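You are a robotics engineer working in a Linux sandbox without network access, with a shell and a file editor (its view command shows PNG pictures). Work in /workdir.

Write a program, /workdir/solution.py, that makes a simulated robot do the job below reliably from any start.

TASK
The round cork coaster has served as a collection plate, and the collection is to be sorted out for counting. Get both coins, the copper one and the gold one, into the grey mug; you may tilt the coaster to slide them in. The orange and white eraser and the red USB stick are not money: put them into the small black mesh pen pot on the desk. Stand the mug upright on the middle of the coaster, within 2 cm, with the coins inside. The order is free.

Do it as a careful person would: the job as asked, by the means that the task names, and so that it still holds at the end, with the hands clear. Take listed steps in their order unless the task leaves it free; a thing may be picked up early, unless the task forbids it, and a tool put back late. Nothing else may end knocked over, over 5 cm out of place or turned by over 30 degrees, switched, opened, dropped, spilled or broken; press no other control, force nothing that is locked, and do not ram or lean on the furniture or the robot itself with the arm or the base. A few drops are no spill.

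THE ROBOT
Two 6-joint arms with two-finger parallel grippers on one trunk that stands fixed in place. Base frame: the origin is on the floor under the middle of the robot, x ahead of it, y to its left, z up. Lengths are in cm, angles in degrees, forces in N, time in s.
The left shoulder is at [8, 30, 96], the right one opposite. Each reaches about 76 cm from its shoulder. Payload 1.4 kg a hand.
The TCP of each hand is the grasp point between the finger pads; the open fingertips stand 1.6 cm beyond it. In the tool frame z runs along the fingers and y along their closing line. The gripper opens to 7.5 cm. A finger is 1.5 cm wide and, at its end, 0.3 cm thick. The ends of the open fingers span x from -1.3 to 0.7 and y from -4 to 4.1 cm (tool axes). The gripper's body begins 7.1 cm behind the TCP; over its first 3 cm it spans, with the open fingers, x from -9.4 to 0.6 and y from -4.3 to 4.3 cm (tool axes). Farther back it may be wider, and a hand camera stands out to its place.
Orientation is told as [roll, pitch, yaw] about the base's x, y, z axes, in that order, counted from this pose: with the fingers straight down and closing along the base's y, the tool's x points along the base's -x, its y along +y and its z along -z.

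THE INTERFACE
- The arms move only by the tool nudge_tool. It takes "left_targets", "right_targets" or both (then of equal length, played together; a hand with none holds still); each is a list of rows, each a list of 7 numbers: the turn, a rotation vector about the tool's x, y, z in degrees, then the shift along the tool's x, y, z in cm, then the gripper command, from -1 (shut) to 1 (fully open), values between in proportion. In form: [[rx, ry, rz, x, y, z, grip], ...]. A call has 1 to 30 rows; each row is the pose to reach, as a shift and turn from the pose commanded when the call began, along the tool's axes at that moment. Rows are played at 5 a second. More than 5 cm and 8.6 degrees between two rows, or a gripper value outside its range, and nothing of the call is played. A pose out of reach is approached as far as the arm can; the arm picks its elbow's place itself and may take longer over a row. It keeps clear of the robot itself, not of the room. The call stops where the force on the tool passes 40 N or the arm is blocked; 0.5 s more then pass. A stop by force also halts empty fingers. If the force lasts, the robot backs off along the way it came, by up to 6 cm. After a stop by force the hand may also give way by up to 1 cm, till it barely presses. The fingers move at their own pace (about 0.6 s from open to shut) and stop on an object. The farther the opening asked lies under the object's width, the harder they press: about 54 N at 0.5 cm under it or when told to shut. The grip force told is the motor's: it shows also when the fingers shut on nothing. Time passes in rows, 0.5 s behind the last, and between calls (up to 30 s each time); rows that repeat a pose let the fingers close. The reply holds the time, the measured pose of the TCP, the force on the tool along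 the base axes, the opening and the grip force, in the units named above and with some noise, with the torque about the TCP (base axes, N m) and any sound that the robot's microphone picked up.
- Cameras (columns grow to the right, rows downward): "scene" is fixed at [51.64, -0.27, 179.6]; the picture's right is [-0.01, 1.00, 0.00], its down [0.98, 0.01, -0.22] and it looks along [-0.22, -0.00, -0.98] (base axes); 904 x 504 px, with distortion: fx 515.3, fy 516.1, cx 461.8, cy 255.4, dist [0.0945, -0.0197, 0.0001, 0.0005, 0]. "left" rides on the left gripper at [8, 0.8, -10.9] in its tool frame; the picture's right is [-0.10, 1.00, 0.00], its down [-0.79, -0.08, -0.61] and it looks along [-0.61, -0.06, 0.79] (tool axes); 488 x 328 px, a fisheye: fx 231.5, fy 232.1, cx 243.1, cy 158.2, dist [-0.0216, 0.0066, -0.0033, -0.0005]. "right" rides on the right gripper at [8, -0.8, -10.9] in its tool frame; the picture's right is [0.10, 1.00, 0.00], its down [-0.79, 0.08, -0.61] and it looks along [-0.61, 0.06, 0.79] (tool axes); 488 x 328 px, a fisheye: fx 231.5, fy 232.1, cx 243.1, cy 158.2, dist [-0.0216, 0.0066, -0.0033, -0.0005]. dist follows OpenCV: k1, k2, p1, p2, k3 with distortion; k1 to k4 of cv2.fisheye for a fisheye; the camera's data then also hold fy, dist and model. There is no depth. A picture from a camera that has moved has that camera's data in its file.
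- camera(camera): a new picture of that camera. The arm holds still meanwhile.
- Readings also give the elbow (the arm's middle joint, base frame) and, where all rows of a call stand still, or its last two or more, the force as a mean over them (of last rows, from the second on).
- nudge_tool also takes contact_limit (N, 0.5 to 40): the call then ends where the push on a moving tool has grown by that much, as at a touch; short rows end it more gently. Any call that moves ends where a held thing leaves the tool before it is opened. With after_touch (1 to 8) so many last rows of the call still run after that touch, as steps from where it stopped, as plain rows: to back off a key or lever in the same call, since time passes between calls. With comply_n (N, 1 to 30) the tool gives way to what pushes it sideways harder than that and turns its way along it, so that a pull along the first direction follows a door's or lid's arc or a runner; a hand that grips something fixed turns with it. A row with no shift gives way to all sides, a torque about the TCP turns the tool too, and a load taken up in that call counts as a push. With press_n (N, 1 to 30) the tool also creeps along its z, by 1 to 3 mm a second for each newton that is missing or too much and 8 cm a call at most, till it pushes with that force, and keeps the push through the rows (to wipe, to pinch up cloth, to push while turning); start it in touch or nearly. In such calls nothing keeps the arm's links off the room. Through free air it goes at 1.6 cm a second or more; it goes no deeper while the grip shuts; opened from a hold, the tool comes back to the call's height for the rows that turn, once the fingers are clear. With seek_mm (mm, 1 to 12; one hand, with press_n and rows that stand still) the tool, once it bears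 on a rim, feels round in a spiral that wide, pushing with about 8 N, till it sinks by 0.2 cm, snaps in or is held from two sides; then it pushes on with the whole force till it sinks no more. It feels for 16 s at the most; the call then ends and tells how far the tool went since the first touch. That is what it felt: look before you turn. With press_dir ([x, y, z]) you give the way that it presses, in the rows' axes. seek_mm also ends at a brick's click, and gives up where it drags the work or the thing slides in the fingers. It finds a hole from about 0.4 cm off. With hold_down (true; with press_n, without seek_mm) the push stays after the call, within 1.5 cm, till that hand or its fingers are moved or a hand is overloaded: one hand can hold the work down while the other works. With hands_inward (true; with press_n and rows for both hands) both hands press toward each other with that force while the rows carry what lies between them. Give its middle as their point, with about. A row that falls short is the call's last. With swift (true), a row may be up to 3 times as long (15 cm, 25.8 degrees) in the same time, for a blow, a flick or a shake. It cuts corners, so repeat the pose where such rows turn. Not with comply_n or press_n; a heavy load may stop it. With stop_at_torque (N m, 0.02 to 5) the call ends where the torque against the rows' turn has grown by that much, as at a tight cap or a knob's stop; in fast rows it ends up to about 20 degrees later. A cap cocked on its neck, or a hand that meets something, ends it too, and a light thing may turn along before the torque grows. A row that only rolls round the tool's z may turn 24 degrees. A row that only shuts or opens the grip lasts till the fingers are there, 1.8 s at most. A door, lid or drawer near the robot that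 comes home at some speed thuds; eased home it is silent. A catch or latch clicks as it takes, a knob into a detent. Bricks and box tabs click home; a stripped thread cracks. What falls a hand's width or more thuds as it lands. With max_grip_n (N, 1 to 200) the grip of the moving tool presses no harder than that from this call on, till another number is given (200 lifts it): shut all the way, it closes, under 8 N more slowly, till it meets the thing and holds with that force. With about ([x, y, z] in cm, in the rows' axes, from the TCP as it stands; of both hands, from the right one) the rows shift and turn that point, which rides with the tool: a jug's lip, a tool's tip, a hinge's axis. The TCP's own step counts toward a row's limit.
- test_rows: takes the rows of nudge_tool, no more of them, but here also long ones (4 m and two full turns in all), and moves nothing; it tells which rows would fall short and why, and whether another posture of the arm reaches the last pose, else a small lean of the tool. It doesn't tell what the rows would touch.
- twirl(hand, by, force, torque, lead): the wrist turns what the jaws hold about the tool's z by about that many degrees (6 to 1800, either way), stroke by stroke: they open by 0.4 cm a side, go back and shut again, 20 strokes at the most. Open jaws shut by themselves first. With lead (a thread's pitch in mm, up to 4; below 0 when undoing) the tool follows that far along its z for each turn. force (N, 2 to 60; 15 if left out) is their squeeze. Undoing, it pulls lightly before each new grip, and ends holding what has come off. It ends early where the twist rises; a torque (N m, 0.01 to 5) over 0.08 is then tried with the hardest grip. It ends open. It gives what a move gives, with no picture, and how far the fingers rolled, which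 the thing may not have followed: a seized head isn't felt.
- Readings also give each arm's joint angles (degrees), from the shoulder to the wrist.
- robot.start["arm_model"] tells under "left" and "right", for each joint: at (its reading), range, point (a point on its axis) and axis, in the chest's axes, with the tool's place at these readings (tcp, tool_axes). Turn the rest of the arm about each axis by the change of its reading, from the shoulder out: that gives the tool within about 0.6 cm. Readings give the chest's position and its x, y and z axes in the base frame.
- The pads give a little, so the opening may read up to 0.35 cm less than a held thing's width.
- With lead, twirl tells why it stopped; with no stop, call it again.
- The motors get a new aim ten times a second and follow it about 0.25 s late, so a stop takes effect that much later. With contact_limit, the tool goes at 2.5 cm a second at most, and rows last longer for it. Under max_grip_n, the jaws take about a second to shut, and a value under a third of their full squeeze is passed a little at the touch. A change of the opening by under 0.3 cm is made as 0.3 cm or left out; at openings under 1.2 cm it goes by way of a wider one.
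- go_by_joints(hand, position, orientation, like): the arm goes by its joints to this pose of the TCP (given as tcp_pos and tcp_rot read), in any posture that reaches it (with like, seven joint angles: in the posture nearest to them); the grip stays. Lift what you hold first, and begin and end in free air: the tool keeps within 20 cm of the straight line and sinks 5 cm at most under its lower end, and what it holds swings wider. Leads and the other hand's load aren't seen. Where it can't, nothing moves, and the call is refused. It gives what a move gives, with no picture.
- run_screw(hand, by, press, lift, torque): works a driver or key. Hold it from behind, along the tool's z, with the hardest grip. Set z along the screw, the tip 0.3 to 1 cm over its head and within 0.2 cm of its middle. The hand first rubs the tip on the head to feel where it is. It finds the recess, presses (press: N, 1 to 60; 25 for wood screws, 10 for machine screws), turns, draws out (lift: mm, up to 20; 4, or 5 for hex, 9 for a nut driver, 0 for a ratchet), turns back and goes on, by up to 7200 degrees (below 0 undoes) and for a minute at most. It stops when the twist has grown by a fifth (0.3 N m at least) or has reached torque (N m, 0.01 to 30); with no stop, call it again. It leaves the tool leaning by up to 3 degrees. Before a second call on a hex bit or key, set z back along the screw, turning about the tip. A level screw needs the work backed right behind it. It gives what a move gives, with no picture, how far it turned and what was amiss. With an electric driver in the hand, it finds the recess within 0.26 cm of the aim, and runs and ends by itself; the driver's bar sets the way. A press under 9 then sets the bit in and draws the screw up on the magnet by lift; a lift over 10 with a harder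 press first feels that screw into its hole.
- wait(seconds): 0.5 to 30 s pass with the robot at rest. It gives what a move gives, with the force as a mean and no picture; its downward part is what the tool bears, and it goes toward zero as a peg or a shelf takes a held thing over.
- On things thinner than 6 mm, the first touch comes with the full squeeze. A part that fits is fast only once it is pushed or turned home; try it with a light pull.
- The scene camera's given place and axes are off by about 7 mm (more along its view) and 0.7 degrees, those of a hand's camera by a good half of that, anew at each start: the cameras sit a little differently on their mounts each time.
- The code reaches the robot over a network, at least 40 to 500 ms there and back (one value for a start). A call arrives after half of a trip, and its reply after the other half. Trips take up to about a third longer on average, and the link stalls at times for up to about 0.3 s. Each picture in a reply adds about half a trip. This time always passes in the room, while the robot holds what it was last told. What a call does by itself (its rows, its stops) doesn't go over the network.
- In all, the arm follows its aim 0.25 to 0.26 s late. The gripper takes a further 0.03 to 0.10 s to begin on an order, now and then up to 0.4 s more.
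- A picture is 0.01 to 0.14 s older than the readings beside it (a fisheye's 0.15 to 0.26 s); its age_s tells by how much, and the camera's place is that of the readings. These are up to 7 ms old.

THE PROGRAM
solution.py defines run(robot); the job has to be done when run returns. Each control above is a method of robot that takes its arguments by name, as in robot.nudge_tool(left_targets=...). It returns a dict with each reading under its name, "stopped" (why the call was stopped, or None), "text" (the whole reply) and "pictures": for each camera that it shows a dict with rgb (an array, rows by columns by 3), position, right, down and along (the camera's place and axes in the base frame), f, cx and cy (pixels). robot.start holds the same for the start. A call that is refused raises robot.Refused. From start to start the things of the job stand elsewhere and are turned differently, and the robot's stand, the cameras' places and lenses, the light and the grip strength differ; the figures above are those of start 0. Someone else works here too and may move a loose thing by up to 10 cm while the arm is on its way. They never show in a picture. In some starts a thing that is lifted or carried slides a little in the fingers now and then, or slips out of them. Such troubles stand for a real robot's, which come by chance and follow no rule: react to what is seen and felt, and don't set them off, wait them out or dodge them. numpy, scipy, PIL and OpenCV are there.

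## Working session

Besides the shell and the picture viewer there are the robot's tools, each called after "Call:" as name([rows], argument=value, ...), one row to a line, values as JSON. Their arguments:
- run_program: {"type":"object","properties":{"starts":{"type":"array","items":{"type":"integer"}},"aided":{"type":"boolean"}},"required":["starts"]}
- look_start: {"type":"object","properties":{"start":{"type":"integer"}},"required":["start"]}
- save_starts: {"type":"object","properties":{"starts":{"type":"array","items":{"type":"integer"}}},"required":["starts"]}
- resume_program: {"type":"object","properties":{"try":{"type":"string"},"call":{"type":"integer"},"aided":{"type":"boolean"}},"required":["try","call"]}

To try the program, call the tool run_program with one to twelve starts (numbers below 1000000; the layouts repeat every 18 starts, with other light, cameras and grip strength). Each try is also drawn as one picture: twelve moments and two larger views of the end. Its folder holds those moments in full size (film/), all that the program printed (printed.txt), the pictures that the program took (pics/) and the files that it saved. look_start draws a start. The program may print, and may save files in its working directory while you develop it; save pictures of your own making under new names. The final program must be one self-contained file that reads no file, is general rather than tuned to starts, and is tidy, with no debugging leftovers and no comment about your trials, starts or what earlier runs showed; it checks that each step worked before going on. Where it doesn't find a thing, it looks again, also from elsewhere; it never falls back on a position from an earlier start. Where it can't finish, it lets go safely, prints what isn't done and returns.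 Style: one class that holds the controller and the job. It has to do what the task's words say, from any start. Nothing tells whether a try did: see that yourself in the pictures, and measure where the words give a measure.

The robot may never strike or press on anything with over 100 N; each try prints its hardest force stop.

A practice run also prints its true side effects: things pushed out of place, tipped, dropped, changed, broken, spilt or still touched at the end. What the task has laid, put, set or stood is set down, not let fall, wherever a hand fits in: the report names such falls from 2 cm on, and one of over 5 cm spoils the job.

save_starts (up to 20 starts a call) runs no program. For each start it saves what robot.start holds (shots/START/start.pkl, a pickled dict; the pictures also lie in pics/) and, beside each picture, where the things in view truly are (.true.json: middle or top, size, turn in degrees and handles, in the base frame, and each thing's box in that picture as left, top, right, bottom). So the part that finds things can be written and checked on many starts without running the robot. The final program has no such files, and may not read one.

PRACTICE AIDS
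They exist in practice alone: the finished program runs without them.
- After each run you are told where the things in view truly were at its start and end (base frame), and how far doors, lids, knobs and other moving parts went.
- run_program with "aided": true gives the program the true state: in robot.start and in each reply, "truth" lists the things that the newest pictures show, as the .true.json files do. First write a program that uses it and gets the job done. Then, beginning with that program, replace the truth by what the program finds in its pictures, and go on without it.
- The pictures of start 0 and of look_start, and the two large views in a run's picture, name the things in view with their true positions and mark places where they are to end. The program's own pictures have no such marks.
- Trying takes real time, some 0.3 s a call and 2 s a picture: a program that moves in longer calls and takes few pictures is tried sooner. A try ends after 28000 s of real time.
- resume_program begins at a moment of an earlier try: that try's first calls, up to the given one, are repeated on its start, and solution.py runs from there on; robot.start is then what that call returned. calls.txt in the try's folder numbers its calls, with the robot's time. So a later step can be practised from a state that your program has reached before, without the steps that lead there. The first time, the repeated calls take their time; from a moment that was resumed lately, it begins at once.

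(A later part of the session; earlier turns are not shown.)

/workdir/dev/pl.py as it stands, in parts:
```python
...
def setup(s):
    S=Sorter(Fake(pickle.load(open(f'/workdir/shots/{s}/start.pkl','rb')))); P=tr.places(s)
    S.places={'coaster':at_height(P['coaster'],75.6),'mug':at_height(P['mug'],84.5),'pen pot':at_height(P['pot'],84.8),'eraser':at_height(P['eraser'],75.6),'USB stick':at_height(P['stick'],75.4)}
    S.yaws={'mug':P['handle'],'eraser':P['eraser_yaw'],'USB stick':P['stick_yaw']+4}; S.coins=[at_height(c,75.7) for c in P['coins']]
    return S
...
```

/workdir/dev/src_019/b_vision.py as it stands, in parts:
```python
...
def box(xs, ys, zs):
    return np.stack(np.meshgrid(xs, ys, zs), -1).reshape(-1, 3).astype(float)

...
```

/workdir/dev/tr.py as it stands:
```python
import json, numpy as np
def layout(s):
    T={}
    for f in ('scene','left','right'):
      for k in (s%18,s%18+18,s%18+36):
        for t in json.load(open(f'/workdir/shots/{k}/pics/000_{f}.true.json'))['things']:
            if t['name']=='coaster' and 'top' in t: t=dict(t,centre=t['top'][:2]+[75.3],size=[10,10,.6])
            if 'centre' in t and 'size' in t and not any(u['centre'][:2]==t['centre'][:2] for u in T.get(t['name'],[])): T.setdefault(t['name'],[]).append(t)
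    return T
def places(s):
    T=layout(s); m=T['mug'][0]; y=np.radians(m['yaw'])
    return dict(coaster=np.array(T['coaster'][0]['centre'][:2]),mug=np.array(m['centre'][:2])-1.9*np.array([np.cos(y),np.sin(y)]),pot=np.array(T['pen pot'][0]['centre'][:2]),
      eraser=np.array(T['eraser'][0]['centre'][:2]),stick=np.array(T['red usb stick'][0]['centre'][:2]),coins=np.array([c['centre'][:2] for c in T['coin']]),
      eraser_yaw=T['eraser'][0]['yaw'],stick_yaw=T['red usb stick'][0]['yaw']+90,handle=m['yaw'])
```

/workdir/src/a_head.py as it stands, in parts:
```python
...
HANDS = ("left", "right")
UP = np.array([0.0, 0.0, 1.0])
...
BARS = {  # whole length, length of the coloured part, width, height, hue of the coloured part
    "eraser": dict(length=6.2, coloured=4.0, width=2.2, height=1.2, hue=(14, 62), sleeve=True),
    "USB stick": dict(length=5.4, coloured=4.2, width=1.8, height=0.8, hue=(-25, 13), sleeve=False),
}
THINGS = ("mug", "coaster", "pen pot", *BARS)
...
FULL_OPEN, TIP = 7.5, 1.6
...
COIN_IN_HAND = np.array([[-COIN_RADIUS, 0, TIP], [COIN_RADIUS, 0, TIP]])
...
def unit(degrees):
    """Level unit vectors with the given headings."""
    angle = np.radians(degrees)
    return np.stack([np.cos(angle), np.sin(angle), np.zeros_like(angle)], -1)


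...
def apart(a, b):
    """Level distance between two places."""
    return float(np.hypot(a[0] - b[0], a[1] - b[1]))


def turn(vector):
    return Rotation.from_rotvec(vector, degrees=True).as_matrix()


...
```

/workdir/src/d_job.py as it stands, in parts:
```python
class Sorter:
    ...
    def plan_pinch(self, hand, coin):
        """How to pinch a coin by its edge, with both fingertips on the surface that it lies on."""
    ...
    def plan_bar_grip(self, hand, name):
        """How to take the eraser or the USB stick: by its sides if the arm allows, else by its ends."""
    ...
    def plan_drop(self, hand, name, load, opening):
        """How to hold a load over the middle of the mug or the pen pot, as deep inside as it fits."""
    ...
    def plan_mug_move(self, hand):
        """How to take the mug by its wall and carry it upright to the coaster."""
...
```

Call:
run_program(starts=[72,73,74,75,76,77])

```text
start 72: the program ran to its end; ended at 498 s after 341 calls; force stops 0; side effects: none; picture: runs/021_start72/film.png
truly, at the start (base frame, cm): coin middle [26.4, 18.8, 75.7], turned 102.0 degrees; mug middle [39.4, -7.4, 79.7], turned -45.0 degrees; coin middle [25.5, 22.7, 75.7], turned 102.0 degrees; eraser middle [58.2, -8.7, 75.6], turned -150.0 degrees; pen pot middle [58.1, -23.3, 79.9], turned -119.0 degrees; red usb stick middle [45.9, -15.6, 75.4], turned 143.0 degrees; coaster top [25.5, 20.6, 75.6], turned 102.0 degrees; buckle watch strap middle [39.2, 27.7, 75.2], turned to 0.9 degrees (shut -20.0, open 75.0); smart watch middle [43.1, 24.0, 75.5], turned 47.0 degrees; blue phone middle [29.5, 37.3, 75.4], turned 56.0 degrees; long watch strap middle [47.9, 19.6, 75.2], turned to 0.8 degrees (shut -20.0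, open 75.0); pen middle [44.8, 16.5, 75.5], turned -43.0 degrees; phone charging disc middle [56.0, 42.6, 88.1], turned to -0.0 degrees (shut 0.0, open 73.0); coaster middle [25.5, 20.6, 75.3], turned 102.0 degrees; control key middle [57.0, 22.0, 77.6], slid to -0.0 (shut 0.0, open 0.4); shift key middle [59.1, 22.6, 77.6], slid to -0.0 (shut 0.0, open 0.4)
truly, at the end (base frame, cm): coin middle [24.3, 21.4, 76.6], turned 31.0 degrees; mug middle [25.7, 19.5, 80.3], turned -75.0 degrees; coin middle [24.8, 20.9, 76.4], turned 1.0 degrees; eraser middle [62.9, -16.4, 76.0], turned 42.0 degrees; pen pot middle [63.1, -16.7, 79.9], turned -120.0 degrees; red usb stick middle [64.0, -16.0, 77.0], turned -44.0 degrees; coaster top [25.3, 20.8, 75.6], turned 103.0 degrees; buckle watch strap middle [39.2, 27.7, 75.2], turned to 0.9 degrees (shut -20.0, open 75.0); smart watch middle [43.1, 24.0, 75.5], turned 47.0 degrees; blue phone middle [29.5, 37.3, 75.4], turned 56.0 degrees; long watch strap middle [47.9, 19.6, 75.2], turned to 0.8 degrees (shut -20.0, open 75.0); pen middle [44.8, 16.5, 75.5], turned -43.0 degrees; coaster middle [25.3, 20.8, 75.3], turned 103.0 degrees; control key middle [57.0, 22.0, 77.6], slid to -0.0 (shut 0.0, open 0.4); shift key middle [59.1, 22.6, 77.6], slid to -0.0 (shut 0.0, open 0.4); caps lock key middle [60.1, 24.2, 77.7], slid to -0.0 (shut 0.0, open 0.4)
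truly, parts that move: buckle watch strap turns from -20 (shut) to 75 (open) degrees: 0.9 at the start, 0.9 to 0.9 on the way, 0.9 at the end; long watch strap turns from -20 (shut) to 75 (open) degrees: 0.8 at the start, 0.8 to 0.8 on the way, 0.8 at the end; phone charging disc turns from 0 (shut) to 73 (open) degrees: -0 at the start, -0 to -0 on the way, -0 at the end; control key slides from 0 (shut) to 4 (open) mm: -0 at the start, -0 to -0 on the way, -0 at the end; shift key slides from 0 (shut) to 4 (open) mm: -0 at the start, -0 to -0 on the way, -0 at the end; system key slides from 0 (shut) to 4 (open) mm: -0 at the start, -0 to -0 on the way, -0 at the end; earbud case lid turns from 0 (shut) to 105 (open) degrees: -0 at the start, -0 to -0 on the way, -0 at the end; alt key slides from 0 (shut) to 4 (open) mm: -0 at the start, -0 to -0 on the way, -0 at the end
Setback: the coin slipped out of the fingers.
Setback: the coin slipped out of the fingers.
Setback: the mug slipped out of the fingers.
Setback: the USB stick slipped out of the fingers.
The job is done.
calls 341, clock 497, cpu 19

start 73: the program ran to its end; ended at 508 s after 321 calls; force stops 0; side effects: none; picture: runs/021_start73/film.png
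truly, at the start (base frame, cm): coin middle [25.3, 18.2, 75.7], turned 50.0 degrees; mug middle [43.9, 0.5, 79.7], turned -45.0 degrees; coin middle [27.8, 21.3, 75.7], turned 50.0 degrees; eraser middle [58.2, 2.1, 75.6], turned -128.0 degrees; pen pot middle [60.2, -22.7, 79.9], turned -22.0 degrees; red usb stick middle [49.4, -12.0, 75.4], turned 143.0 degrees; coaster top [26.2, 20.1, 75.6], turned 50.0 degrees; buckle watch strap middle [42.8, 31.2, 75.2], turned to 0.9 degrees (shut -20.0, open 75.0); smart watch middle [46.7, 27.6, 75.5], turned 47.0 degrees; pen middle [48.3, 20.0, 75.5], turned -43.0 degrees; blue phone middle [33.0, 40.8, 75.4], turned 56.0 degrees; long watch strap middle [51.4, 23.2, 75.2], turned to 0.8 degrees (shut -20.0, open 75.0); coaster middle [26.2, 20.1, 75.3], turned 50.0 degrees; control key middle [60.5, 25.5, 77.6], slid to -0.0 (shut 0.0, open 0.4); phone charging disc middle [59.5, 46.1, 88.1], turned to -0.0 degrees (shut 0.0, open 73.0); shift key middle [62.6, 26.1, 77.6], slid to -0.0 (shut 0.0, open 0.4)
truly, at the end (base frame, cm): coin middle [26.1, 20.7, 76.4], turned 37.0 degrees; mug middle [26.8, 19.1, 80.3], turned -64.0 degrees; coin middle [25.3, 21.3, 76.6], turned 11.0 degrees; eraser middle [61.7, -24.3, 78.5], turned 166.0 degrees; pen pot middle [60.1, -22.7, 79.9], turned -22.0 degrees; red usb stick middle [59.5, -21.8, 75.8], turned -32.0 degrees; coaster top [26.1, 19.6, 75.6], turned 50.0 degrees; buckle watch strap middle [42.8, 31.2, 75.2], turned to 0.9 degrees (shut -20.0, open 75.0); smart watch middle [46.7, 27.6, 75.5], turned 47.0 degrees; blue phone middle [33.0, 40.8, 75.4], turned 56.0 degrees; pen middle [48.3, 20.0, 75.5], turned -43.0 degrees; long watch strap middle [51.4, 23.2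, 75.2], turned to 0.8 degrees (shut -20.0, open 75.0); coaster middle [26.1, 19.6, 75.3], turned 50.0 degrees; control key middle [60.5, 25.5, 77.6], slid to -0.0 (shut 0.0, open 0.4); phone charging disc middle [59.5, 46.1, 88.1], turned to -0.0 degrees (shut 0.0, open 73.0); shift key middle [62.6, 26.1, 77.6], slid to -0.0 (shut 0.0, open 0.4)
truly, parts that move: buckle watch strap turns from -20 (shut) to 75 (open) degrees: 0.9 at the start, 0.9 to 0.9 on the way, 0.9 at the end; long watch strap turns from -20 (shut) to 75 (open) degrees: 0.8 at the start, 0.8 to 0.8 on the way, 0.8 at the end; control key slides from 0 (shut) to 4 (open) mm: -0 at the start, -0 to -0 on the way, -0 at the end; phone charging disc turns from 0 (shut) to 73 (open) degrees: -0 at the start, -0 to -0 on the way, -0 at the end; shift key slides from 0 (shut) to 4 (open) mm: -0 at the start, -0 to -0 on the way, -0 at the end; earbud case lid turns from 0 (shut) to 105 (open) degrees: -0 at the start, -0 to -0 on the way, -0 at the end; system key slides from 0 (shut) to 4 (open) mm: -0 at the start, -0 to -0 on the way, -0 at the end; alt key slides from 0 (shut) to 4 (open) mm: -0 at the start, -0 to -0 on the way, -0 at the end
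Setback: the coin slipped out of the fingers.
Setback: the coin slipped out of the fingers.
Setback: the mug slipped out of the fingers.
Setback: the USB stick slipped out of the fingers.
The job is done.
calls 321, clock 507, cpu 19

start 74: the program ran to its end; ended at 420 s after 322 calls; force stops 0; side effects: none; picture: runs/021_start74/film.png
truly, at the start (base frame, cm): coin middle [46.4, 21.2, 75.7], turned 32.0 degrees; mug middle [45.7, 1.8, 79.7], turned -90.0 degrees; coin middle [49.8, 23.3, 75.7], turned 32.0 degrees; eraser middle [58.6, -4.2, 75.6], turned 167.0 degrees; pen pot middle [50.1, -20.5, 79.9], turned 143.0 degrees; red usb stick middle [46.5, -8.5, 75.4], turned 98.0 degrees; coaster top [47.8, 22.7, 75.6], turned 32.0 degrees; coaster middle [47.8, 22.7, 75.3], turned 32.0 degrees; socket block switch middle [47.8, -55.0, 79.1], turned to 7.0 degrees (shut -7.0, open 7.0); pen middle [68.3, 15.0, 75.5], turned -88.0 degrees; paint brush middle [71.7, -21.5, 75.8], turned -99.0 degrees; mouse dock plug middle [63.4, -55.0, 80.5], turned -90.0 degrees; buckle watch strap middle [72.3, 26.8, 75.2], turned to 0.9 degrees (shut -20.0, open 75.0); mouse dock lead middle [70.3, -45.7, 76.3]; smart watch middle [72.5, 21.5, 75.5], turned 2.0 degrees; blue phone middle [72.2, 40.5, 75.4], turned 11.0 degrees
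truly, at the end (base frame, cm): coin middle [50.0, 23.8, 76.5], turned -98.0 degrees; mug middle [48.7, 21.1, 80.3], turned -101.0 degrees; coin middle [48.3, 24.3, 76.4], turned -95.0 degrees; eraser middle [50.0, -21.1, 76.0], turned 3.0 degrees; pen pot middle [50.1, -20.5, 79.9], turned 143.0 degrees; red usb stick middle [50.7, -20.3, 77.0], turned 87.0 degrees; coaster top [48.4, 22.1, 75.6], turned 31.0 degrees; coaster middle [48.4, 22.1, 75.3], turned 31.0 degrees; socket block switch middle [47.8, -55.0, 79.1], turned to 7.0 degrees (shut -7.0, open 7.0); paint brush middle [71.7, -21.5, 75.8], turned -99.0 degrees; pen middle [68.3, 15.0, 75.5], turned -88.0 degrees; mouse dock plug middle [63.4, -55.0, 80.5], turned -90.0 degrees; buckle watch strap middle [72.3, 26.8, 75.2], turned to 0.9 degrees (shut -20.0, open 75.0); smart watch middle [72.5, 21.5, 75.5], turned 2.0 degrees; mouse dock lead middle [70.3, -45.7, 76.3]; blue phone middle [72.2, 40.5, 75.4], turned 11.0 degrees
truly, parts that move: socket block switch turns from -7 (shut) to 7 (open) degrees: 7 at the start, 7 to 7 on the way, 7 at the end; buckle watch strap turns from -20 (shut) to 75 (open) degrees: 0.9 at the start, 0.9 to 0.9 on the way, 0.9 at the end; earbud case lid turns from 0 (shut) to 105 (open) degrees: -0 at the start, -0 to -0 on the way, -0 at the end; long watch strap turns from -20 (shut) to 75 (open) degrees: 0.8 at the start, 0.8 to 0.8 on the way, 0.8 at the end; alt key slides from 0 (shut) to 4 (open) mm: -0 at the start, -0 to -0 on the way, -0 at the end; control key slides from 0 (shut) to 4 (open) mm: -0 at the start, -0 to -0 on the way, -0 at the end; second alt key slides from 0 (shut) to 4 (open) mm: -0 at the start, -0 to -0 on the way, -0 at the end;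 space bar slides from 0 (shut) to 4 (open) mm: -0 at the start, -0 to -0 on the way, -0 at the end
Setback: the coin slipped out of the fingers.
Setback: the coin slipped out of the fingers.
Setback: the USB stick slipped out of the fingers.
The job is done.
calls 322, clock 419, cpu 16

start 75: the program ran to its end; ended at 457 s after 374 calls; force stops 0; side effects: coaster was pushed out of place; picture: runs/021_start75/film.png
truly, at the start (base frame, cm): coin middle [25.4, 3.6, 75.7], turned -144.0 degrees; mug middle [41.2, -4.3, 79.7], turned -45.0 degrees; coin middle [22.1, 1.2, 75.7], turned -144.0 degrees; eraser middle [50.6, -7.1, 75.6], turned -142.0 degrees; pen pot middle [61.9, -24.1, 79.9], turned 95.0 degrees; red usb stick middle [45.9, -22.6, 75.4], turned 143.0 degrees; coaster top [24.0, 2.0, 75.6], turned -144.0 degrees; buckle watch strap middle [39.2, 20.6, 75.2], turned to 0.9 degrees (shut -20.0, open 75.0); blue phone middle [29.5, 30.2, 75.4], turned 56.0 degrees; phone charging disc middle [56.0, 35.5, 88.1], turned to -0.0 degrees (shut 0.0, open 73.0); smart watch middle [43.1, 17.0, 75.5], turned 47.0 degrees; charging stand middle [58.9, 34.6, 81.7], turned -34.0 degrees; long watch strap middle [47.9, 12.5, 75.2], turned to 0.8 degrees (shut -20.0, open 75.0); pen middle [44.8, 9.4, 75.5], turned -43.0 degrees; control key middle [57.0, 14.9, 77.6], slid to -0.0 (shut 0.0, open 0.4); caps lock key middle [60.1, 17.2, 77.7], slid to -0.0 (shut 0.0, open 0.4)
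truly, at the end (base frame, cm): coin middle [33.0, -1.9, 76.0], turned 156.0 degrees; mug middle [34.0, -2.1, 79.7], turned -49.0 degrees; coin middle [32.9, -0.7, 75.8], turned -118.0 degrees; eraser middle [61.9, -24.4, 76.0], turned -123.0 degrees; pen pot middle [61.9, -24.1, 79.9], turned 95.0 degrees; red usb stick middle [61.4, -24.0, 77.0], turned -49.0 degrees; coaster top [16.7, 3.8, 75.6], turned -155.0 degrees; buckle watch strap middle [39.2, 20.6, 75.2], turned to 0.9 degrees (shut -20.0, open 75.0); blue phone middle [29.5, 30.2, 75.4], turned 56.0 degrees; phone charging disc middle [56.0, 35.5, 88.1], turned to -0.0 degrees (shut 0.0, open 73.0); smart watch middle [43.1, 17.0, 75.5], turned 47.0 degrees; charging stand middle [58.9, 34.6, 81.7], turned -34.0 degrees; long watch strap middle [47.9, 12.5, 75.2], turned to 0.8 degrees (shut -20.0, open 75.0); pen middle [44.8, 9.4, 75.5], turned -43.0 degrees; control key middle [57.0, 14.9, 77.6], slid to -0.0 (shut 0.0, open 0.4); caps lock key middle [60.1, 17.2, 77.7], slid to -0.0 (shut 0.0, open 0.4)
truly, parts that move: buckle watch strap turns from -20 (shut) to 75 (open) degrees: 0.9 at the start, 0.9 to 0.9 on the way, 0.9 at the end; phone charging disc turns from 0 (shut) to 73 (open) degrees: -0 at the start, -0 to -0 on the way, -0 at the end; long watch strap turns from -20 (shut) to 75 (open) degrees: 0.8 at the start, 0.8 to 0.8 on the way, 0.8 at the end; control key slides from 0 (shut) to 4 (open) mm: -0 at the start, -0 to -0 on the way, -0 at the end; caps lock key slides from 0 (shut) to 4 (open) mm: -0 at the start, -0 to -0 on the way, -0 at the end; earbud case lid turns from 0 (shut) to 105 (open) degrees: -0 at the start, -0 to -0 on the way, -0 at the end; shift key slides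 from 0 (shut) to 4 (open) mm: -0 at the start, -0 to -0 on the way, -0 at the end; space bar slides from 0 (shut) to 4 (open) mm: -0 at the start, -0 to -0 on the way, -0 at the end
Setback: the coin slipped out of the fingers.
Setback: the coin slipped out of the fingers.
Setback: the coin isn't where it was.
Setback: the mug slipped out of the fingers.
Setback: the right arm has no way to pull the coaster clear.
Setback: the right arm has no way to pull the coaster clear.
Setback: the right arm has no way to pull the coaster clear.
Setback: the right arm has no way to pull the coaster clear.
Setback: the right arm has no way to pull the coaster clear.
Setback: the right arm has no way to pull the coaster clear.
Setback: the USB stick slipped out of the fingers.
Setback: the right arm has no way to pull the coaster clear.
Setback: the right arm has no way to pull the coaster clear.
Setback: the right arm has no way to pull the coaster clear.
Setback: the right arm has no way to pull the coaster clear.
Setback: the right arm has no way to pull the coaster clear.
Setback: the right arm has no way to pull the coaster clear.
Setback: the right arm has no way to pull the coaster clear.
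Not done: standing the mug on the middle of the coaster.
calls 374, clock 450, cpu 31

start 76: the program ran to its end; ended at 388 s after 305 calls; force stops 0; side effects: none; picture: runs/021_start76/film.png
truly, at the start (base frame, cm): coin middle [29.8, 14.5, 75.7], turned 7.0 degrees; mug middle [44.8, 3.6, 79.7], turned -45.0 degrees; coin middle [33.7, 15.0, 75.7], turned 7.0 degrees; eraser middle [60.2, -0.8, 75.6], turned -25.0 degrees; pen pot middle [56.5, -11.7, 79.9], turned -111.0 degrees; red usb stick middle [45.9, -8.5, 75.4], turned 143.0 degrees; coaster top [31.7, 15.3, 75.6], turned 7.0 degrees; smart watch middle [43.1, 31.1, 75.5], turned 47.0 degrees; buckle watch strap middle [39.2, 34.8, 75.2], turned to 0.9 degrees (shut -20.0, open 75.0); pen middle [44.8, 23.5, 75.5], turned -43.0 degrees; long watch strap middle [47.9, 26.7, 75.2], turned to 0.8 degrees (shut -20.0, open 75.0); control key middle [57.0, 29.1, 77.6], slid to -0.0 (shut 0.0, open 0.4); coaster middle [31.7, 15.3, 75.3], turned 7.0 degrees; system key middle [58.6, 27.3, 77.6], slid to -0.0 (shut 0.0, open 0.4); blue phone middle [29.5, 44.3, 75.4], turned 56.0 degrees; shift key middle [59.1, 29.7, 77.6], slid to -0.0 (shut 0.0, open 0.4)
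truly, at the end (base frame, cm): coin middle [32.0, 15.7, 76.6], turned 39.0 degrees; mug middle [32.8, 14.2, 80.3], turned -45.0 degrees; coin middle [32.3, 15.4, 76.4], turned -3.0 degrees; eraser middle [56.7, -11.6, 76.0], turned -12.0 degrees; pen pot middle [56.5, -11.7, 79.9], turned -111.0 degrees; red usb stick middle [53.8, -5.6, 75.4], turned -124.0 degrees; coaster top [32.0, 15.1, 75.6], turned 7.0 degrees; smart watch middle [43.1, 31.1, 75.5], turned 47.0 degrees; buckle watch strap middle [39.2, 34.8, 75.2], turned to 0.9 degrees (shut -20.0, open 75.0); pen middle [44.8, 23.5, 75.5], turned -43.0 degrees; long watch strap middle [47.9, 26.7, 75.2], turned to 0.8 degrees (shut -20.0, open 75.0); control key middle [57.0, 29.1, 77.6], slid to -0.0 (shut 0.0, open 0.4); coaster middle [32.0, 15.1, 75.3], turned 7.0 degrees; system key middle [58.6, 27.3, 77.6], slid to -0.0 (shut 0.0, open 0.4); shift key middle [59.1, 29.7, 77.6], slid to -0.0 (shut 0.0, open 0.4); blue phone middle [29.5, 44.3, 75.4], turned 56.0 degrees
truly, parts that move: buckle watch strap turns from -20 (shut) to 75 (open) degrees: 0.9 at the start, 0.9 to 0.9 on the way, 0.9 at the end; long watch strap turns from -20 (shut) to 75 (open) degrees: 0.8 at the start, 0.8 to 0.8 on the way, 0.8 at the end; control key slides from 0 (shut) to 4 (open) mm: -0 at the start, -0 to -0 on the way, -0 at the end; system key slides from 0 (shut) to 4 (open) mm: -0 at the start, -0 to -0 on the way, -0 at the end; shift key slides from 0 (shut) to 4 (open) mm: -0 at the start, -0 to -0 on the way, -0 at the end; earbud case lid turns from 0 (shut) to 105 (open) degrees: -0 at the start, -0 to -0 on the way, -0 at the end; space bar slides from 0 (shut) to 4 (open) mm: -0 at the start, -0 to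 -0 on the way, -0 at the end; alt key slides from 0 (shut) to 4 (open) mm: -0 at the start, -0 to -0 on the way, -0 at the end
Setback: the coin slipped out of the fingers.
Setback: the coin slipped out of the fingers.
Setback: the mug slipped out of the fingers.
Setback: the USB stick slipped out of the fingers.
Setback: neither arm can take the USB stick to the pen pot.
Setback: neither arm can take the USB stick to the pen pot.
Setback: neither arm can take the USB stick to the pen pot.
Setback: neither arm can take the USB stick to the pen pot.
Setback: neither arm can take the USB stick to the pen pot.
Setback: neither arm can take the USB stick to the pen pot.
Setback: neither arm can take the USB stick to the pen pot.
Setback: neither arm can take the USB stick to the pen pot.
Setback: neither arm can take the USB stick to the pen pot.
Setback: neither arm can take the USB stick to the pen pot.
Setback: neither arm can take the USB stick to the pen pot.
Setback: neither arm can take the USB stick to the pen pot.
Setback: neither arm can take the USB stick to the pen pot.
Not done: putting the USB stick into the pen pot.
calls 305, clock 375, cpu 25

start 77: the program ran to its end; ended at 492 s after 373 calls; force stops 0; side effects: none; picture: runs/021_start77/film.png
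truly, at the start (base frame, cm): coin middle [28.9, 11.7, 75.7], turned -148.0 degrees; mug middle [39.1, -5.7, 79.7], turned -45.0 degrees; coin middle [25.5, 9.5, 75.7], turned -148.0 degrees; eraser middle [54.0, -1.1, 75.6], turned 173.0 degrees; pen pot middle [60.8, -20.1, 79.9], turned -69.0 degrees; red usb stick middle [45.9, -15.6, 75.4], turned 143.0 degrees; coaster top [27.4, 10.2, 75.6], turned -148.0 degrees; buckle watch strap middle [39.2, 27.7, 75.2], turned to 0.9 degrees (shut -20.0, open 75.0); smart watch middle [43.1, 24.0, 75.5], turned 47.0 degrees; blue phone middle [29.5, 37.3, 75.4], turned 56.0 degrees; long watch strap middle [47.9, 19.6, 75.2], turned to 0.8 degrees (shut -20.0, open 75.0); pen middle [44.8, 16.5, 75.5], turned -43.0 degrees; phone charging disc middle [56.0, 42.6, 88.1], turned to -0.0 degrees (shut 0.0, open 73.0); control key middle [57.0, 22.0, 77.6], slid to -0.0 (shut 0.0, open 0.4); shift key middle [59.1, 22.6, 77.6], slid to -0.0 (shut 0.0, open 0.4); caps lock key middle [60.1, 24.2, 77.7], slid to -0.0 (shut 0.0, open 0.4)
truly, at the end (base frame, cm): coin middle [27.6, 8.9, 76.5], turned 144.0 degrees; mug middle [27.9, 9.2, 80.3], turned -52.0 degrees; coin middle [26.8, 10.8, 76.4], turned -153.0 degrees; eraser middle [60.7, -20.0, 76.0], turned -172.0 degrees; pen pot middle [60.9, -20.1, 79.9], turned -69.0 degrees; red usb stick middle [60.6, -22.1, 76.5], turned -82.0 degrees; coaster top [27.4, 10.0, 75.6], turned -148.0 degrees; buckle watch strap middle [39.2, 27.7, 75.2], turned to 0.9 degrees (shut -20.0, open 75.0); smart watch middle [43.1, 24.0, 75.5], turned 47.0 degrees; blue phone middle [29.5, 37.3, 75.4], turned 56.0 degrees; long watch strap middle [47.9, 19.6, 75.2], turned to 0.8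 degrees (shut -20.0, open 75.0); pen middle [44.8, 16.5, 75.5], turned -43.0 degrees; phone charging disc middle [56.0, 42.6, 88.1], turned to -0.0 degrees (shut 0.0, open 73.0); control key middle [57.0, 22.0, 77.6], slid to -0.0 (shut 0.0, open 0.4); shift key middle [59.1, 22.6, 77.6], slid to -0.0 (shut 0.0, open 0.4); caps lock key middle [60.1, 24.2, 77.7], slid to -0.0 (shut 0.0, open 0.4)
truly, parts that move: buckle watch strap turns from -20 (shut) to 75 (open) degrees: 0.9 at the start, 0.9 to 0.9 on the way, 0.9 at the end; long watch strap turns from -20 (shut) to 75 (open) degrees: 0.8 at the start, 0.8 to 0.8 on the way, 0.8 at the end; phone charging disc turns from 0 (shut) to 73 (open) degrees: -0 at the start, -0 to -0 on the way, -0 at the end; control key slides from 0 (shut) to 4 (open) mm: -0 at the start, -0 to -0 on the way, -0 at the end; shift key slides from 0 (shut) to 4 (open) mm: -0 at the start, -0 to -0 on the way, -0 at the end; caps lock key slides from 0 (shut) to 4 (open) mm: -0 at the start, -0 to -0 on the way, -0 at the end; earbud case lid turns from 0 (shut) to 105 (open) degrees: -0 at the start, -0 to -0 on the way, -0 at the end; alt key slides from 0 (shut) to 4 (open) mm: -0 at the start, -0 to -0 on the way, -0 at the end
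Setback: the coin slipped out of the fingers.
Setback: the coin slipped out of the fingers.
Setback: the mug slipped out of the fingers.
Setback: the right hand doesn't see the pen pot.
Setback: the USB stick slipped out of the fingers.
The job is done.
calls 373, clock 492, cpu 20
```

```bash
cd /workdir && n=$(grep -n "EMULATED SLIP mug" runs/021_start75/log.txt | sed 's/.*\[ *\([0-9]*\) .*/\1/'); echo $n; ./lg 021_start75 $((n-12)) $((n+8)) -m | grep -v "travel\|workable\|notice\|survey\|home_in\|best_hand" | cut -c1-140;  ./lg 021_start75 $((n+9)) $((n+80)) | cut -c1-140 | head -30
```

```text
243
231 . r 2r  -> [39.3,-0.2,86.1] [-1.7,-14.0,7.4] w=3.57 F=[2.4,2.7,0.6]
232 . r 2r  -> [39.4,-0.2,85.1] [-1.3,-14.6,7.4] w=3.57 F=[-3.6,-3.1,0.9]
233 . r 2r  -> [39.2,-0.3,83.7] [-1.8,-13.7,7.5] w=3.57 F=[2.3,2.1,1.2]
233 grasp right mug (0.10,1.50) 200 <(72,3)>
234 . r 2r {'max_grip_n': 200} -> [39.3,-0.3,83.7] [-1.6,-13.8,7.5] w=0.58 F=[-0.2,0.2,2.8]
234 take_up right
235 . r 1r  -> [39.3,-0.3,83.7] [-1.6,-13.8,7.5] w=0.58 F=[-6.6,-5.5,-2.6]
236 . r 1r  -> [38.8,-0.6,84.0] [-2.5,-12.2,7.7] w=0.58 F=[-6.8,-6.6,-3.0]
237 . r 1r  -> [39.1,-0.3,84.4] [-1.9,-13.0,7.6] w=0.58 F=[-4.3,-3.4,-4.5]
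238 . r 1r  -> [39.2,-0.2,84.6] [-1.7,-13.2,7.5] w=0.58 F=[3.0,4.2,-5.7]
239 . r 1r  -> [39.4,-0.2,85.3] [-1.3,-13.8,7.4] w=0.58 F=[0.5,1.6,-4.7]
239 carry right [23.4,4.6,85.5] y7/l15/r0
240 . r 3r  -> [36.8,0.4,85.7] [-1.1,-13.5,7.5] w=0.58 F=[4.3,2.6,-2.3]
241 . r 3r  -> [34.3,1.4,85.4] [-1.6,-14.2,7.2] w=0.58 F=[-0.2,-0.9,-4.3]
243 held_rim <right> => [40.1,-3.9,84.5]  [(mug,0.88),(share,0.52,[0.7,-0.5,0.0])]
243 EMULATED SLIP mug 2 6
244 . r 6r  -> [31.7,2.6,86.6] [-0.8,-15.8,7.4] w=0.0 F=[1.6,3.4,-0.1]
244 mind_slip right
245 !!! RuntimeError('the mug slipped out of the fingers')
245 place_mug
246 . r 18r  -> [39.6,-30.0,91.0] [-1.1,0.6,-0.3] w=0.0 F=[5.8,0.9,1.2]
247 . r 2r  -> [39.0,-30.4,89.0] [0.0,0.8,-0.1] w=0.0 F=[3.8,1.6,1.1]
248 <scene> mug: [33.2,-1.8,84.5] 310.00 [(mug,0.73)]
248 <scene> coaster: [17.2,3.0,75.6]  [(coaster,0.83)]
248 pull_coaster right
248 !!! RuntimeError('the right arm has no way to pull the coaster clear')
248 place_mug
249 pull_coaster right
249 !!! RuntimeError('the right arm has no way to pull the coaster clear')
249 place_mug
250 pull_coaster right
250 !!! RuntimeError('the right arm has no way to pull the coaster clear')
250 place_mug
251 pull_coaster right
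251 !!! RuntimeError('the right arm has no way to pull the coaster clear')
251 place_mug
252 pull_coaster right
252 !!! RuntimeError('the right arm has no way to pull the coaster clear')
252 place_mug
253 pull_coaster right
253 !!! RuntimeError('the right arm has no way to pull the coaster clear')
253 stow eraser
254 <scene> eraser None: [51.1,-8.0,75.6] 219.00 [(0.42,[51.1,-8.0])]
257 <right> eraser: [51.1,-8.0,75.6] 221.00 sh[0.9,-0.3,-0.2] [(0.85,[50.3,-7.9])]
267 <right> eraser: [51.1,-8.0,75.6] 221.00 sh[0.5,-0.0,-0.2] [(0.58,[51.5,-8.3])]
268 straddle right eraser {[50.9,-8.2,76.7] width=2.20 right cost=0.16 y41/l12/r0} f (1.00,1.10)
274 <right> eraser 4: [51.1,-8.0,75.6] 223.00 sh[0.3,-0.1,0.1] [(0.64,[51.3,-7.9])]
274 => None  [(high,-0.37,[-0.22,0.05])]
275 grasp right eraser (0.80,3.00) 25 <(12,3)>
276 EMULATED SLIP eraser 2 6
278 drop_into right pen pot 0.90
281 <right> pen pot: [62.4,-25.2,84.8]  sh[0.4,-1.3,0.8] [(pen pot,0.41),(share,0.37,[0.5,0.8,0.7])]
282 => None  [(0.65,[51.4,-7.7]),(0.65,[51.4,-7.7]),(0.99,[51.4,-7.6])]
290 stow eraser
293 <scene> eraser: [62.7,-25.7,75.6] 235.00 [(0.58,[62.7,-25.7])]
293 stow USB stick
294 <scene> USB stick None: [46.7,-23.3,75.4] 57.00 [(0.24,[46.7,-23.3])]
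297 <right> USB stick: [46.7,-23.3,75.4] 62.00 sh[0.7,-1.2,0.8] [(0.25,[46.4,-23.4])]
308 <right> USB stick: [46.7,-23.3,75.4] 59.00 sh[0.1,-1.4,0.8] [(0.44,[47.2,-23.1])]
309 straddle right USB stick {[46.5,-23.5,76.7] width=1.80 right cost=0.01 y59/l12/r0} f (1.00,1.10)
315 <right> USB stick 4: [46.7,-23.3,75.4] 61.00 sh[0.3,-1.0,0.2] [(0.81,[46.5,-23.7])]
315 => None  [(high,0.63,[0.28,-0.17])]
316 grasp right USB stick (0.40,2.60) 25 <(12,3)>
319 drop_into right pen pot 0.90
319 EMULATED SLIP USB stick 8 18
320 . r 18r  -> [61.4,-23.9,90.7] [-1.8,-27.9,51.2] w=0.0 F=[-7.1,0.8,-0.2]  HEARD thud
```

```bash
cd /workdir && grep -l "slipped\|slid" runs/*/printed.txt | while read f; do d=$(dirname $f); grep -q EMULATED $d/log.txt 2>/dev/null || echo $d $(grep -h "slipped\|slid" $f); done; ./lg 021_start76 280 310 | cut -c1-140 | head -14; cat dev/pl.py; ls runs/021_start76/film | tr '\n' ' '; ./sheet 021_start76 305 021_start75 243 248
```

```text
runs/013_start3 Setback: the mug slipped out of the fingers.
runs/016_start3 Setback: the mug slipped out of the fingers.
runs/019_start56 Setback: the mug slid in the fingers.
runs/020_start71 Setback: the mug slid in the fingers.
282 <right> USB stick 4: [45.1,-8.8,75.4] 56.00 sh[-0.9,-1.5,-0.5] [(0.75,[45.3,-8.6])]
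282 => None  [(high,-0.2,[-0.04,0.16])]
283 grasp right USB stick (0.40,2.60) 25 <(12,3)>
286 drop_into right pen pot 0.90
286 EMULATED SLIP USB stick 9 13
287 . r 13r  -> [55.3,-11.5,92.3] [-2.0,-26.1,50.5] w=0.0 F=[-13.3,-4.8,-3.3]  HEARD thud
287 mind_slip right
288 !!! RuntimeError('the USB stick slipped out of the fingers')
288 stow USB stick
292 <scene> USB stick None: [53.0,-5.8,75.4] 56.00 [(0.31,[53.0,-5.8])]
292 !!! RuntimeError('neither arm can take the USB stick to the pen pot')
292 stow USB stick
293 !!! RuntimeError('neither arm can take the USB stick to the pen pot')
293 stow USB stick
import sys,pickle,time; sys.path.insert(0,'/workdir/dev')
import tr
exec(''.join(open(f'/workdir/src/{f}.py').read() for f in('a_head','b_vision','c_arm','d_job')))
class Fake:
    def __init__(s,st): s.start=st
    def camera(s,camera): return s.start
    def wait(s,seconds): return s.start
def desc(S,p):
    if np.isinf(p['cost']): return '-'
    e=Rotation.from_matrix(p['tool']@np.diag([-1.,1,-1])).as_euler('xyz',degrees=True)
    return f"{p['cost']:.1f}(y{wrapped(e[2]-S.outward(p['hand'],p['position'])):.0f} l{-e[1]:.0f}"+(f" r{e[0]:.0f}" if abs(e[0])>1 else '')+(' END' if p.get('width',0)>3 else '')+(f" s{p['swing']:.0f}" if 'swing' in p else '')+')'
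def setup(s):
    S=Sorter(Fake(pickle.load(open(f'/workdir/shots/{s}/start.pkl','rb')))); P=tr.places(s)
    S.places={'coaster':at_height(P['coaster'],75.6),'mug':at_height(P['mug'],84.5),'pen pot':at_height(P['pot'],84.8),'eraser':at_height(P['eraser'],75.6),'USB stick':at_height(P['stick'],75.4)}
    S.yaws={'mug':P['handle'],'eraser':P['eraser_yaw'],'USB stick':P['stick_yaw']+4}; S.coins=[at_height(c,75.7) for c in P['coins']]
    return S
if __name__=='__main__':
  for s in range(18):
    t0=time.time(); S=setup(s); S.levelled=set(HANDS); cs=S.coins; h=S.coin_hand(S.places['coaster']); S.coins=cs
    o=[h[0],'coins']+[desc(S,S.plan_pinch(h,c)) for c in S.coins]; p=S.plan_drop(h,'mug',COIN_IN_HAND,3.0); o+=['in',desc(S,p),'%.1f'%p['position'][2]]
    o+=['mug']+[desc(S,S.plan_mug_move(h,S.places['coaster']+9.5*UP)) for h in HANDS]
    S.places['mug']=S.places['coaster']+9.5*UP
    for n in BARS: o+=[n[:3]]+[desc(S,S.plan_bar_grip(h,n)) for h in HANDS[n!='eraser':]]
    p=S.plan_drop('right','pen pot',box([-2.7,2.7],[-.9,.9],[1.1]),2.7); o+=['pot',desc(S,p),'%.1f'%p['position'][2]]
    print(s,*o)
  print(time.time()-t0)
00_0s.png 01_28s.png 02_78s.png 03_122s.png 04_182s.png 05_232s.png 06_308s.png 07_337s.png 08_376s.png 09_380s.png 10_385s.png 11_388s.png 
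```

View /workdir/dev/v.png

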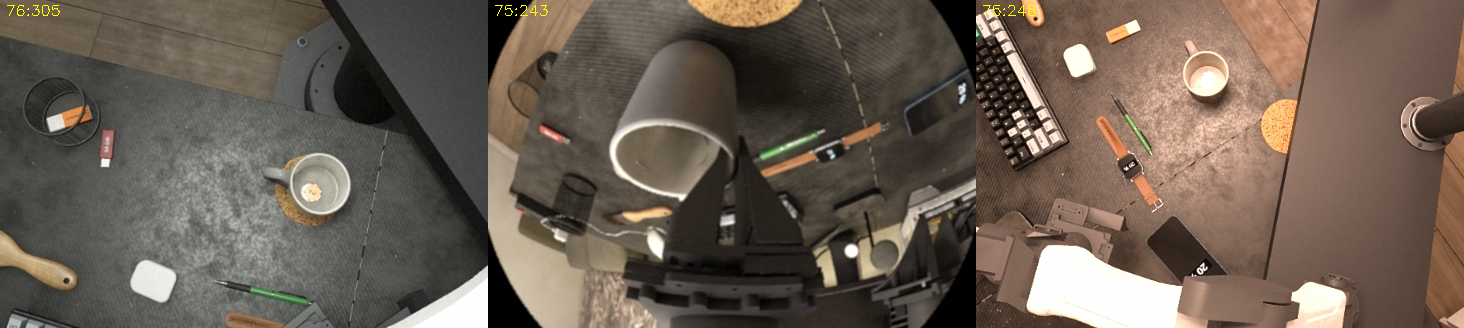

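```bash
cd /workdir && cat > dev/moves.py <<'EOF'
import glob,re,numpy as np
for f in sorted(glob.glob('/workdir/runs/*/log.txt')):
    if f<'/workdir/runs/013': continue
    P={}; taken=set(); out=[]
    for l in open(f):
        m=re.search(r'grasp \w+ (mug|eraser|USB stick)',l)
        if m: taken.add(m[1]); taken|={'coaster'} if m[1]=='mug' else set()
        m=re.match(r'\[ *(\d+).*spot <\w+> (mug|coaster|pen pot|eraser|USB stick).*=> True \[(.*?)\]',l)
        if m and m[2] not in taken:
            p=np.array(eval(m[3]))[:2]
            if m[2] in P and np.linalg.norm(p-P[m[2]])>4: out.append(f"{m[2]}@{m[1]} {P[m[2]].round()}+{(p-P[m[2]]).round()}")
            P[m[2]]=p
    if out: print(f.split('/')[-2],*out)
EOF
python3 dev/moves.py; cat dev/tr.py | head -30
```

```text
013_start1 mug@8 [42.  1.]+[-7.  5.]
013_start4 mug@19 [45.  6.]+[-5.  0.]
016_start15 eraser@175 [52. -5.]+[-4. -3.]
017_start10 mug@8 [42. -1.]+[-5. -4.]
017_start17 mug@8 [39. -1.]+[-6. -1.]
018_start10 USB stick@174 [ 46. -16.]+[4. 5.]
018_start14 mug@11 [40. -2.]+[-0. -7.]
019_start54 mug@7 [38. -6.]+[8. 4.]
019_start55 eraser@143 [58.  1.]+[ 4. -4.]
019_start56 USB stick@212 [46. -7.]+[ 6. -0.]
020_start64 mug@11 [43.  1.]+[-8.  1.]
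020_start66 USB stick@246 [ 42. -11.]+[ 4. -3.]
020_start70 mug@7 [38. -3.]+[ 5. -2.]
021_start72 pen pot@251 [ 58. -22.]+[5. 7.]
021_start76 mug@7 [42.  4.]+[5. 5.]
import json, numpy as np
def layout(s):
    T={}
    for f in ('scene','left','right'):
      for k in (s%18,s%18+18,s%18+36):
        for t in json.load(open(f'/workdir/shots/{k}/pics/000_{f}.true.json'))['things']:
            if t['name']=='coaster' and 'top' in t: t=dict(t,centre=t['top'][:2]+[75.3],size=[10,10,.6])
            if 'centre' in t and 'size' in t and not any(u['centre'][:2]==t['centre'][:2] for u in T.get(t['name'],[])): T.setdefault(t['name'],[]).append(t)
    return T
def places(s):
    T=layout(s); m=T['mug'][0]; y=np.radians(m['yaw'])
    return dict(coaster=np.array(T['coaster'][0]['centre'][:2]),mug=np.array(m['centre'][:2])-1.9*np.array([np.cos(y),np.sin(y)]),pot=np.array(T['pen pot'][0]['centre'][:2]),
      eraser=np.array(T['eraser'][0]['centre'][:2]),stick=np.array(T['red usb stick'][0]['centre'][:2]),coins=np.array([c['centre'][:2] for c in T['coin']]),
      eraser_yaw=T['eraser'][0]['yaw'],stick_yaw=T['red usb stick'][0]['yaw']+90,handle=m['yaw'])
```

```bash
cd /workdir && sed -i "s/S.plan_mug_move(h,S.places\['coaster'\]+9.5\*UP)/S.plan_mug_move(h)/" dev/pl.py && cat > dev/dist.py <<'EOF'
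# how often does a moved thing leave the planners without an option?
import sys; sys.path.insert(0,'/workdir/dev')
from pl import *
from multiprocessing import Pool
def foot(name,p,yaw):
    if name in BARS: return p[:2]+(box(np.linspace(-.5,.5,7)*BARS[name]['length'],np.array([-.5,.5])*BARS[name]['width'],[0])@turn(yaw*UP).T)[:,:2]
    r={'mug':3.9,'pen pot':4,'coaster':5}[name]; pts=p[:2]+np.vstack([k*r*unit(np.arange(0,360,12))[:,:2] for k in(1,.5)])
    return np.vstack([pts,p[:2]+np.outer([5,6,7.5],unit(yaw)[:2])]) if name=='mug' else pts
def clutter(s):
    out=[]
    for n,L in tr.layout(s).items():
        if n in('coin','mug','coaster','pen pot','eraser','red usb stick'): continue
        for t in L:
            if t.get('foot_top_z',[99])[0]<78 and max(t['size'][:2])<60: out.append(np.array(t['centre'][:2])+(box(np.linspace(-.5,.5,int(t['size'][0])+2)*t['size'][0],np.linspace(-.5,.5,int(t['size'][1])+2)*t['size'][1],[0])@turn(t['yaw']*UP).T)[:,:2])
    return np.vstack(out)
def trial(a):
    s,name,k=a; rng=np.random.default_rng(s*100+k+len(name)*7777); S=setup(s); S.levelled=set(HANDS); C=clutter(s)
    others=np.vstack([C]+[foot(n,S.places[n],S.yaws.get(n,0)) for n in THINGS if n!=name]); p0=S.places[name]
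    for _ in range(100):
        p=p0+rng.uniform(4.5,10)*unit(rng.uniform(0,360))
        if np.linalg.norm(foot(name,p,S.yaws.get(name,0))[:,None]-others,axis=-1).min()>1.5: break
    else: return None
    S.places[name]=p; bad=[]; inf=lambda f:all(np.isinf(f(h)) for h in HANDS)
    if name in('mug','pen pot'):
        if name=='mug':
            for c in S.coins:
                if inf(lambda h:S.plan_pinch(h,c)['cost']+S.plan_drop(h,'mug',COIN_IN_HAND,3.0)['cost']): bad.append('pinch')
        if S.places['coaster'][0]<24: S.places['coaster'][0]=24
        if inf(lambda h:S.plan_mug_move(h)['cost']): bad.append('mugmove')
    if name!='mug':
        S.places['mug']=S.places['coaster']+9.5*UP
        for n in BARS:
            if name in(n,'pen pot'):
                load=box([-BARS[n]['length']/2,BARS[n]['length']/2],[-1,1],[TIP-.5])
                g=[S.plan_bar_grip(h,n)['cost'] for h in HANDS]; d=[S.plan_drop(h,'pen pot',load,3)['cost'] for h in HANDS]
                if np.isinf(np.add(g,d)).all(): bad.append(n+(' drop' if np.isinf(d).all() else ' grip' if np.isinf(g).all() else ' otherhand')+f"(pot {apart(S.places[n],S.places['pen pot']):.1f})")
    return s,name,p[:2].round(1).tolist(),bad
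if __name__=='__main__':
    R=[r for r in Pool(2).map(trial,[(s,n,k) for s in range(18) for n in('mug','pen pot','eraser','USB stick') for k in range(5)]) if r]
    for n in('mug','pen pot','eraser','USB stick'):
        A=[r for r in R if r[1]==n]; print(n,sum(bool(r[3]) for r in A),'of',len(A))
        for r in A:
            if r[3]: print('  ',r[0],r[2],*r[3])
    pickle.dump(R,open('/workdir/dev/dist.pkl','wb'))
EOF
time OMP_NUM_THREADS=1 OPENBLAS_NUM_THREADS=1 python3 dev/dist.py
```

```text
mug 5 of 90
   14 [37.2, 2.5] pinch
   14 [37.7, 6.1] pinch
   14 [45.1, -9.5] pinch
   14 [44.0, -3.4] pinch
   14 [36.6, -8.3] pinch
pen pot 0 of 90
eraser 5 of 90
   0 [64.4, -15.2] eraser grip(pot 10.2)
   4 [67.5, -2.8] eraser grip(pot 14.2)
   4 [67.4, -2.3] eraser grip(pot 14.4)
   10 [65.6, 1.2] eraser otherhand(pot 26.1)
   17 [69.0, -4.4] eraser grip(pot 18.5)
USB stick 0 of 90
real	1m53.635s
user	3m37.282s
sys	0m6.272s
```

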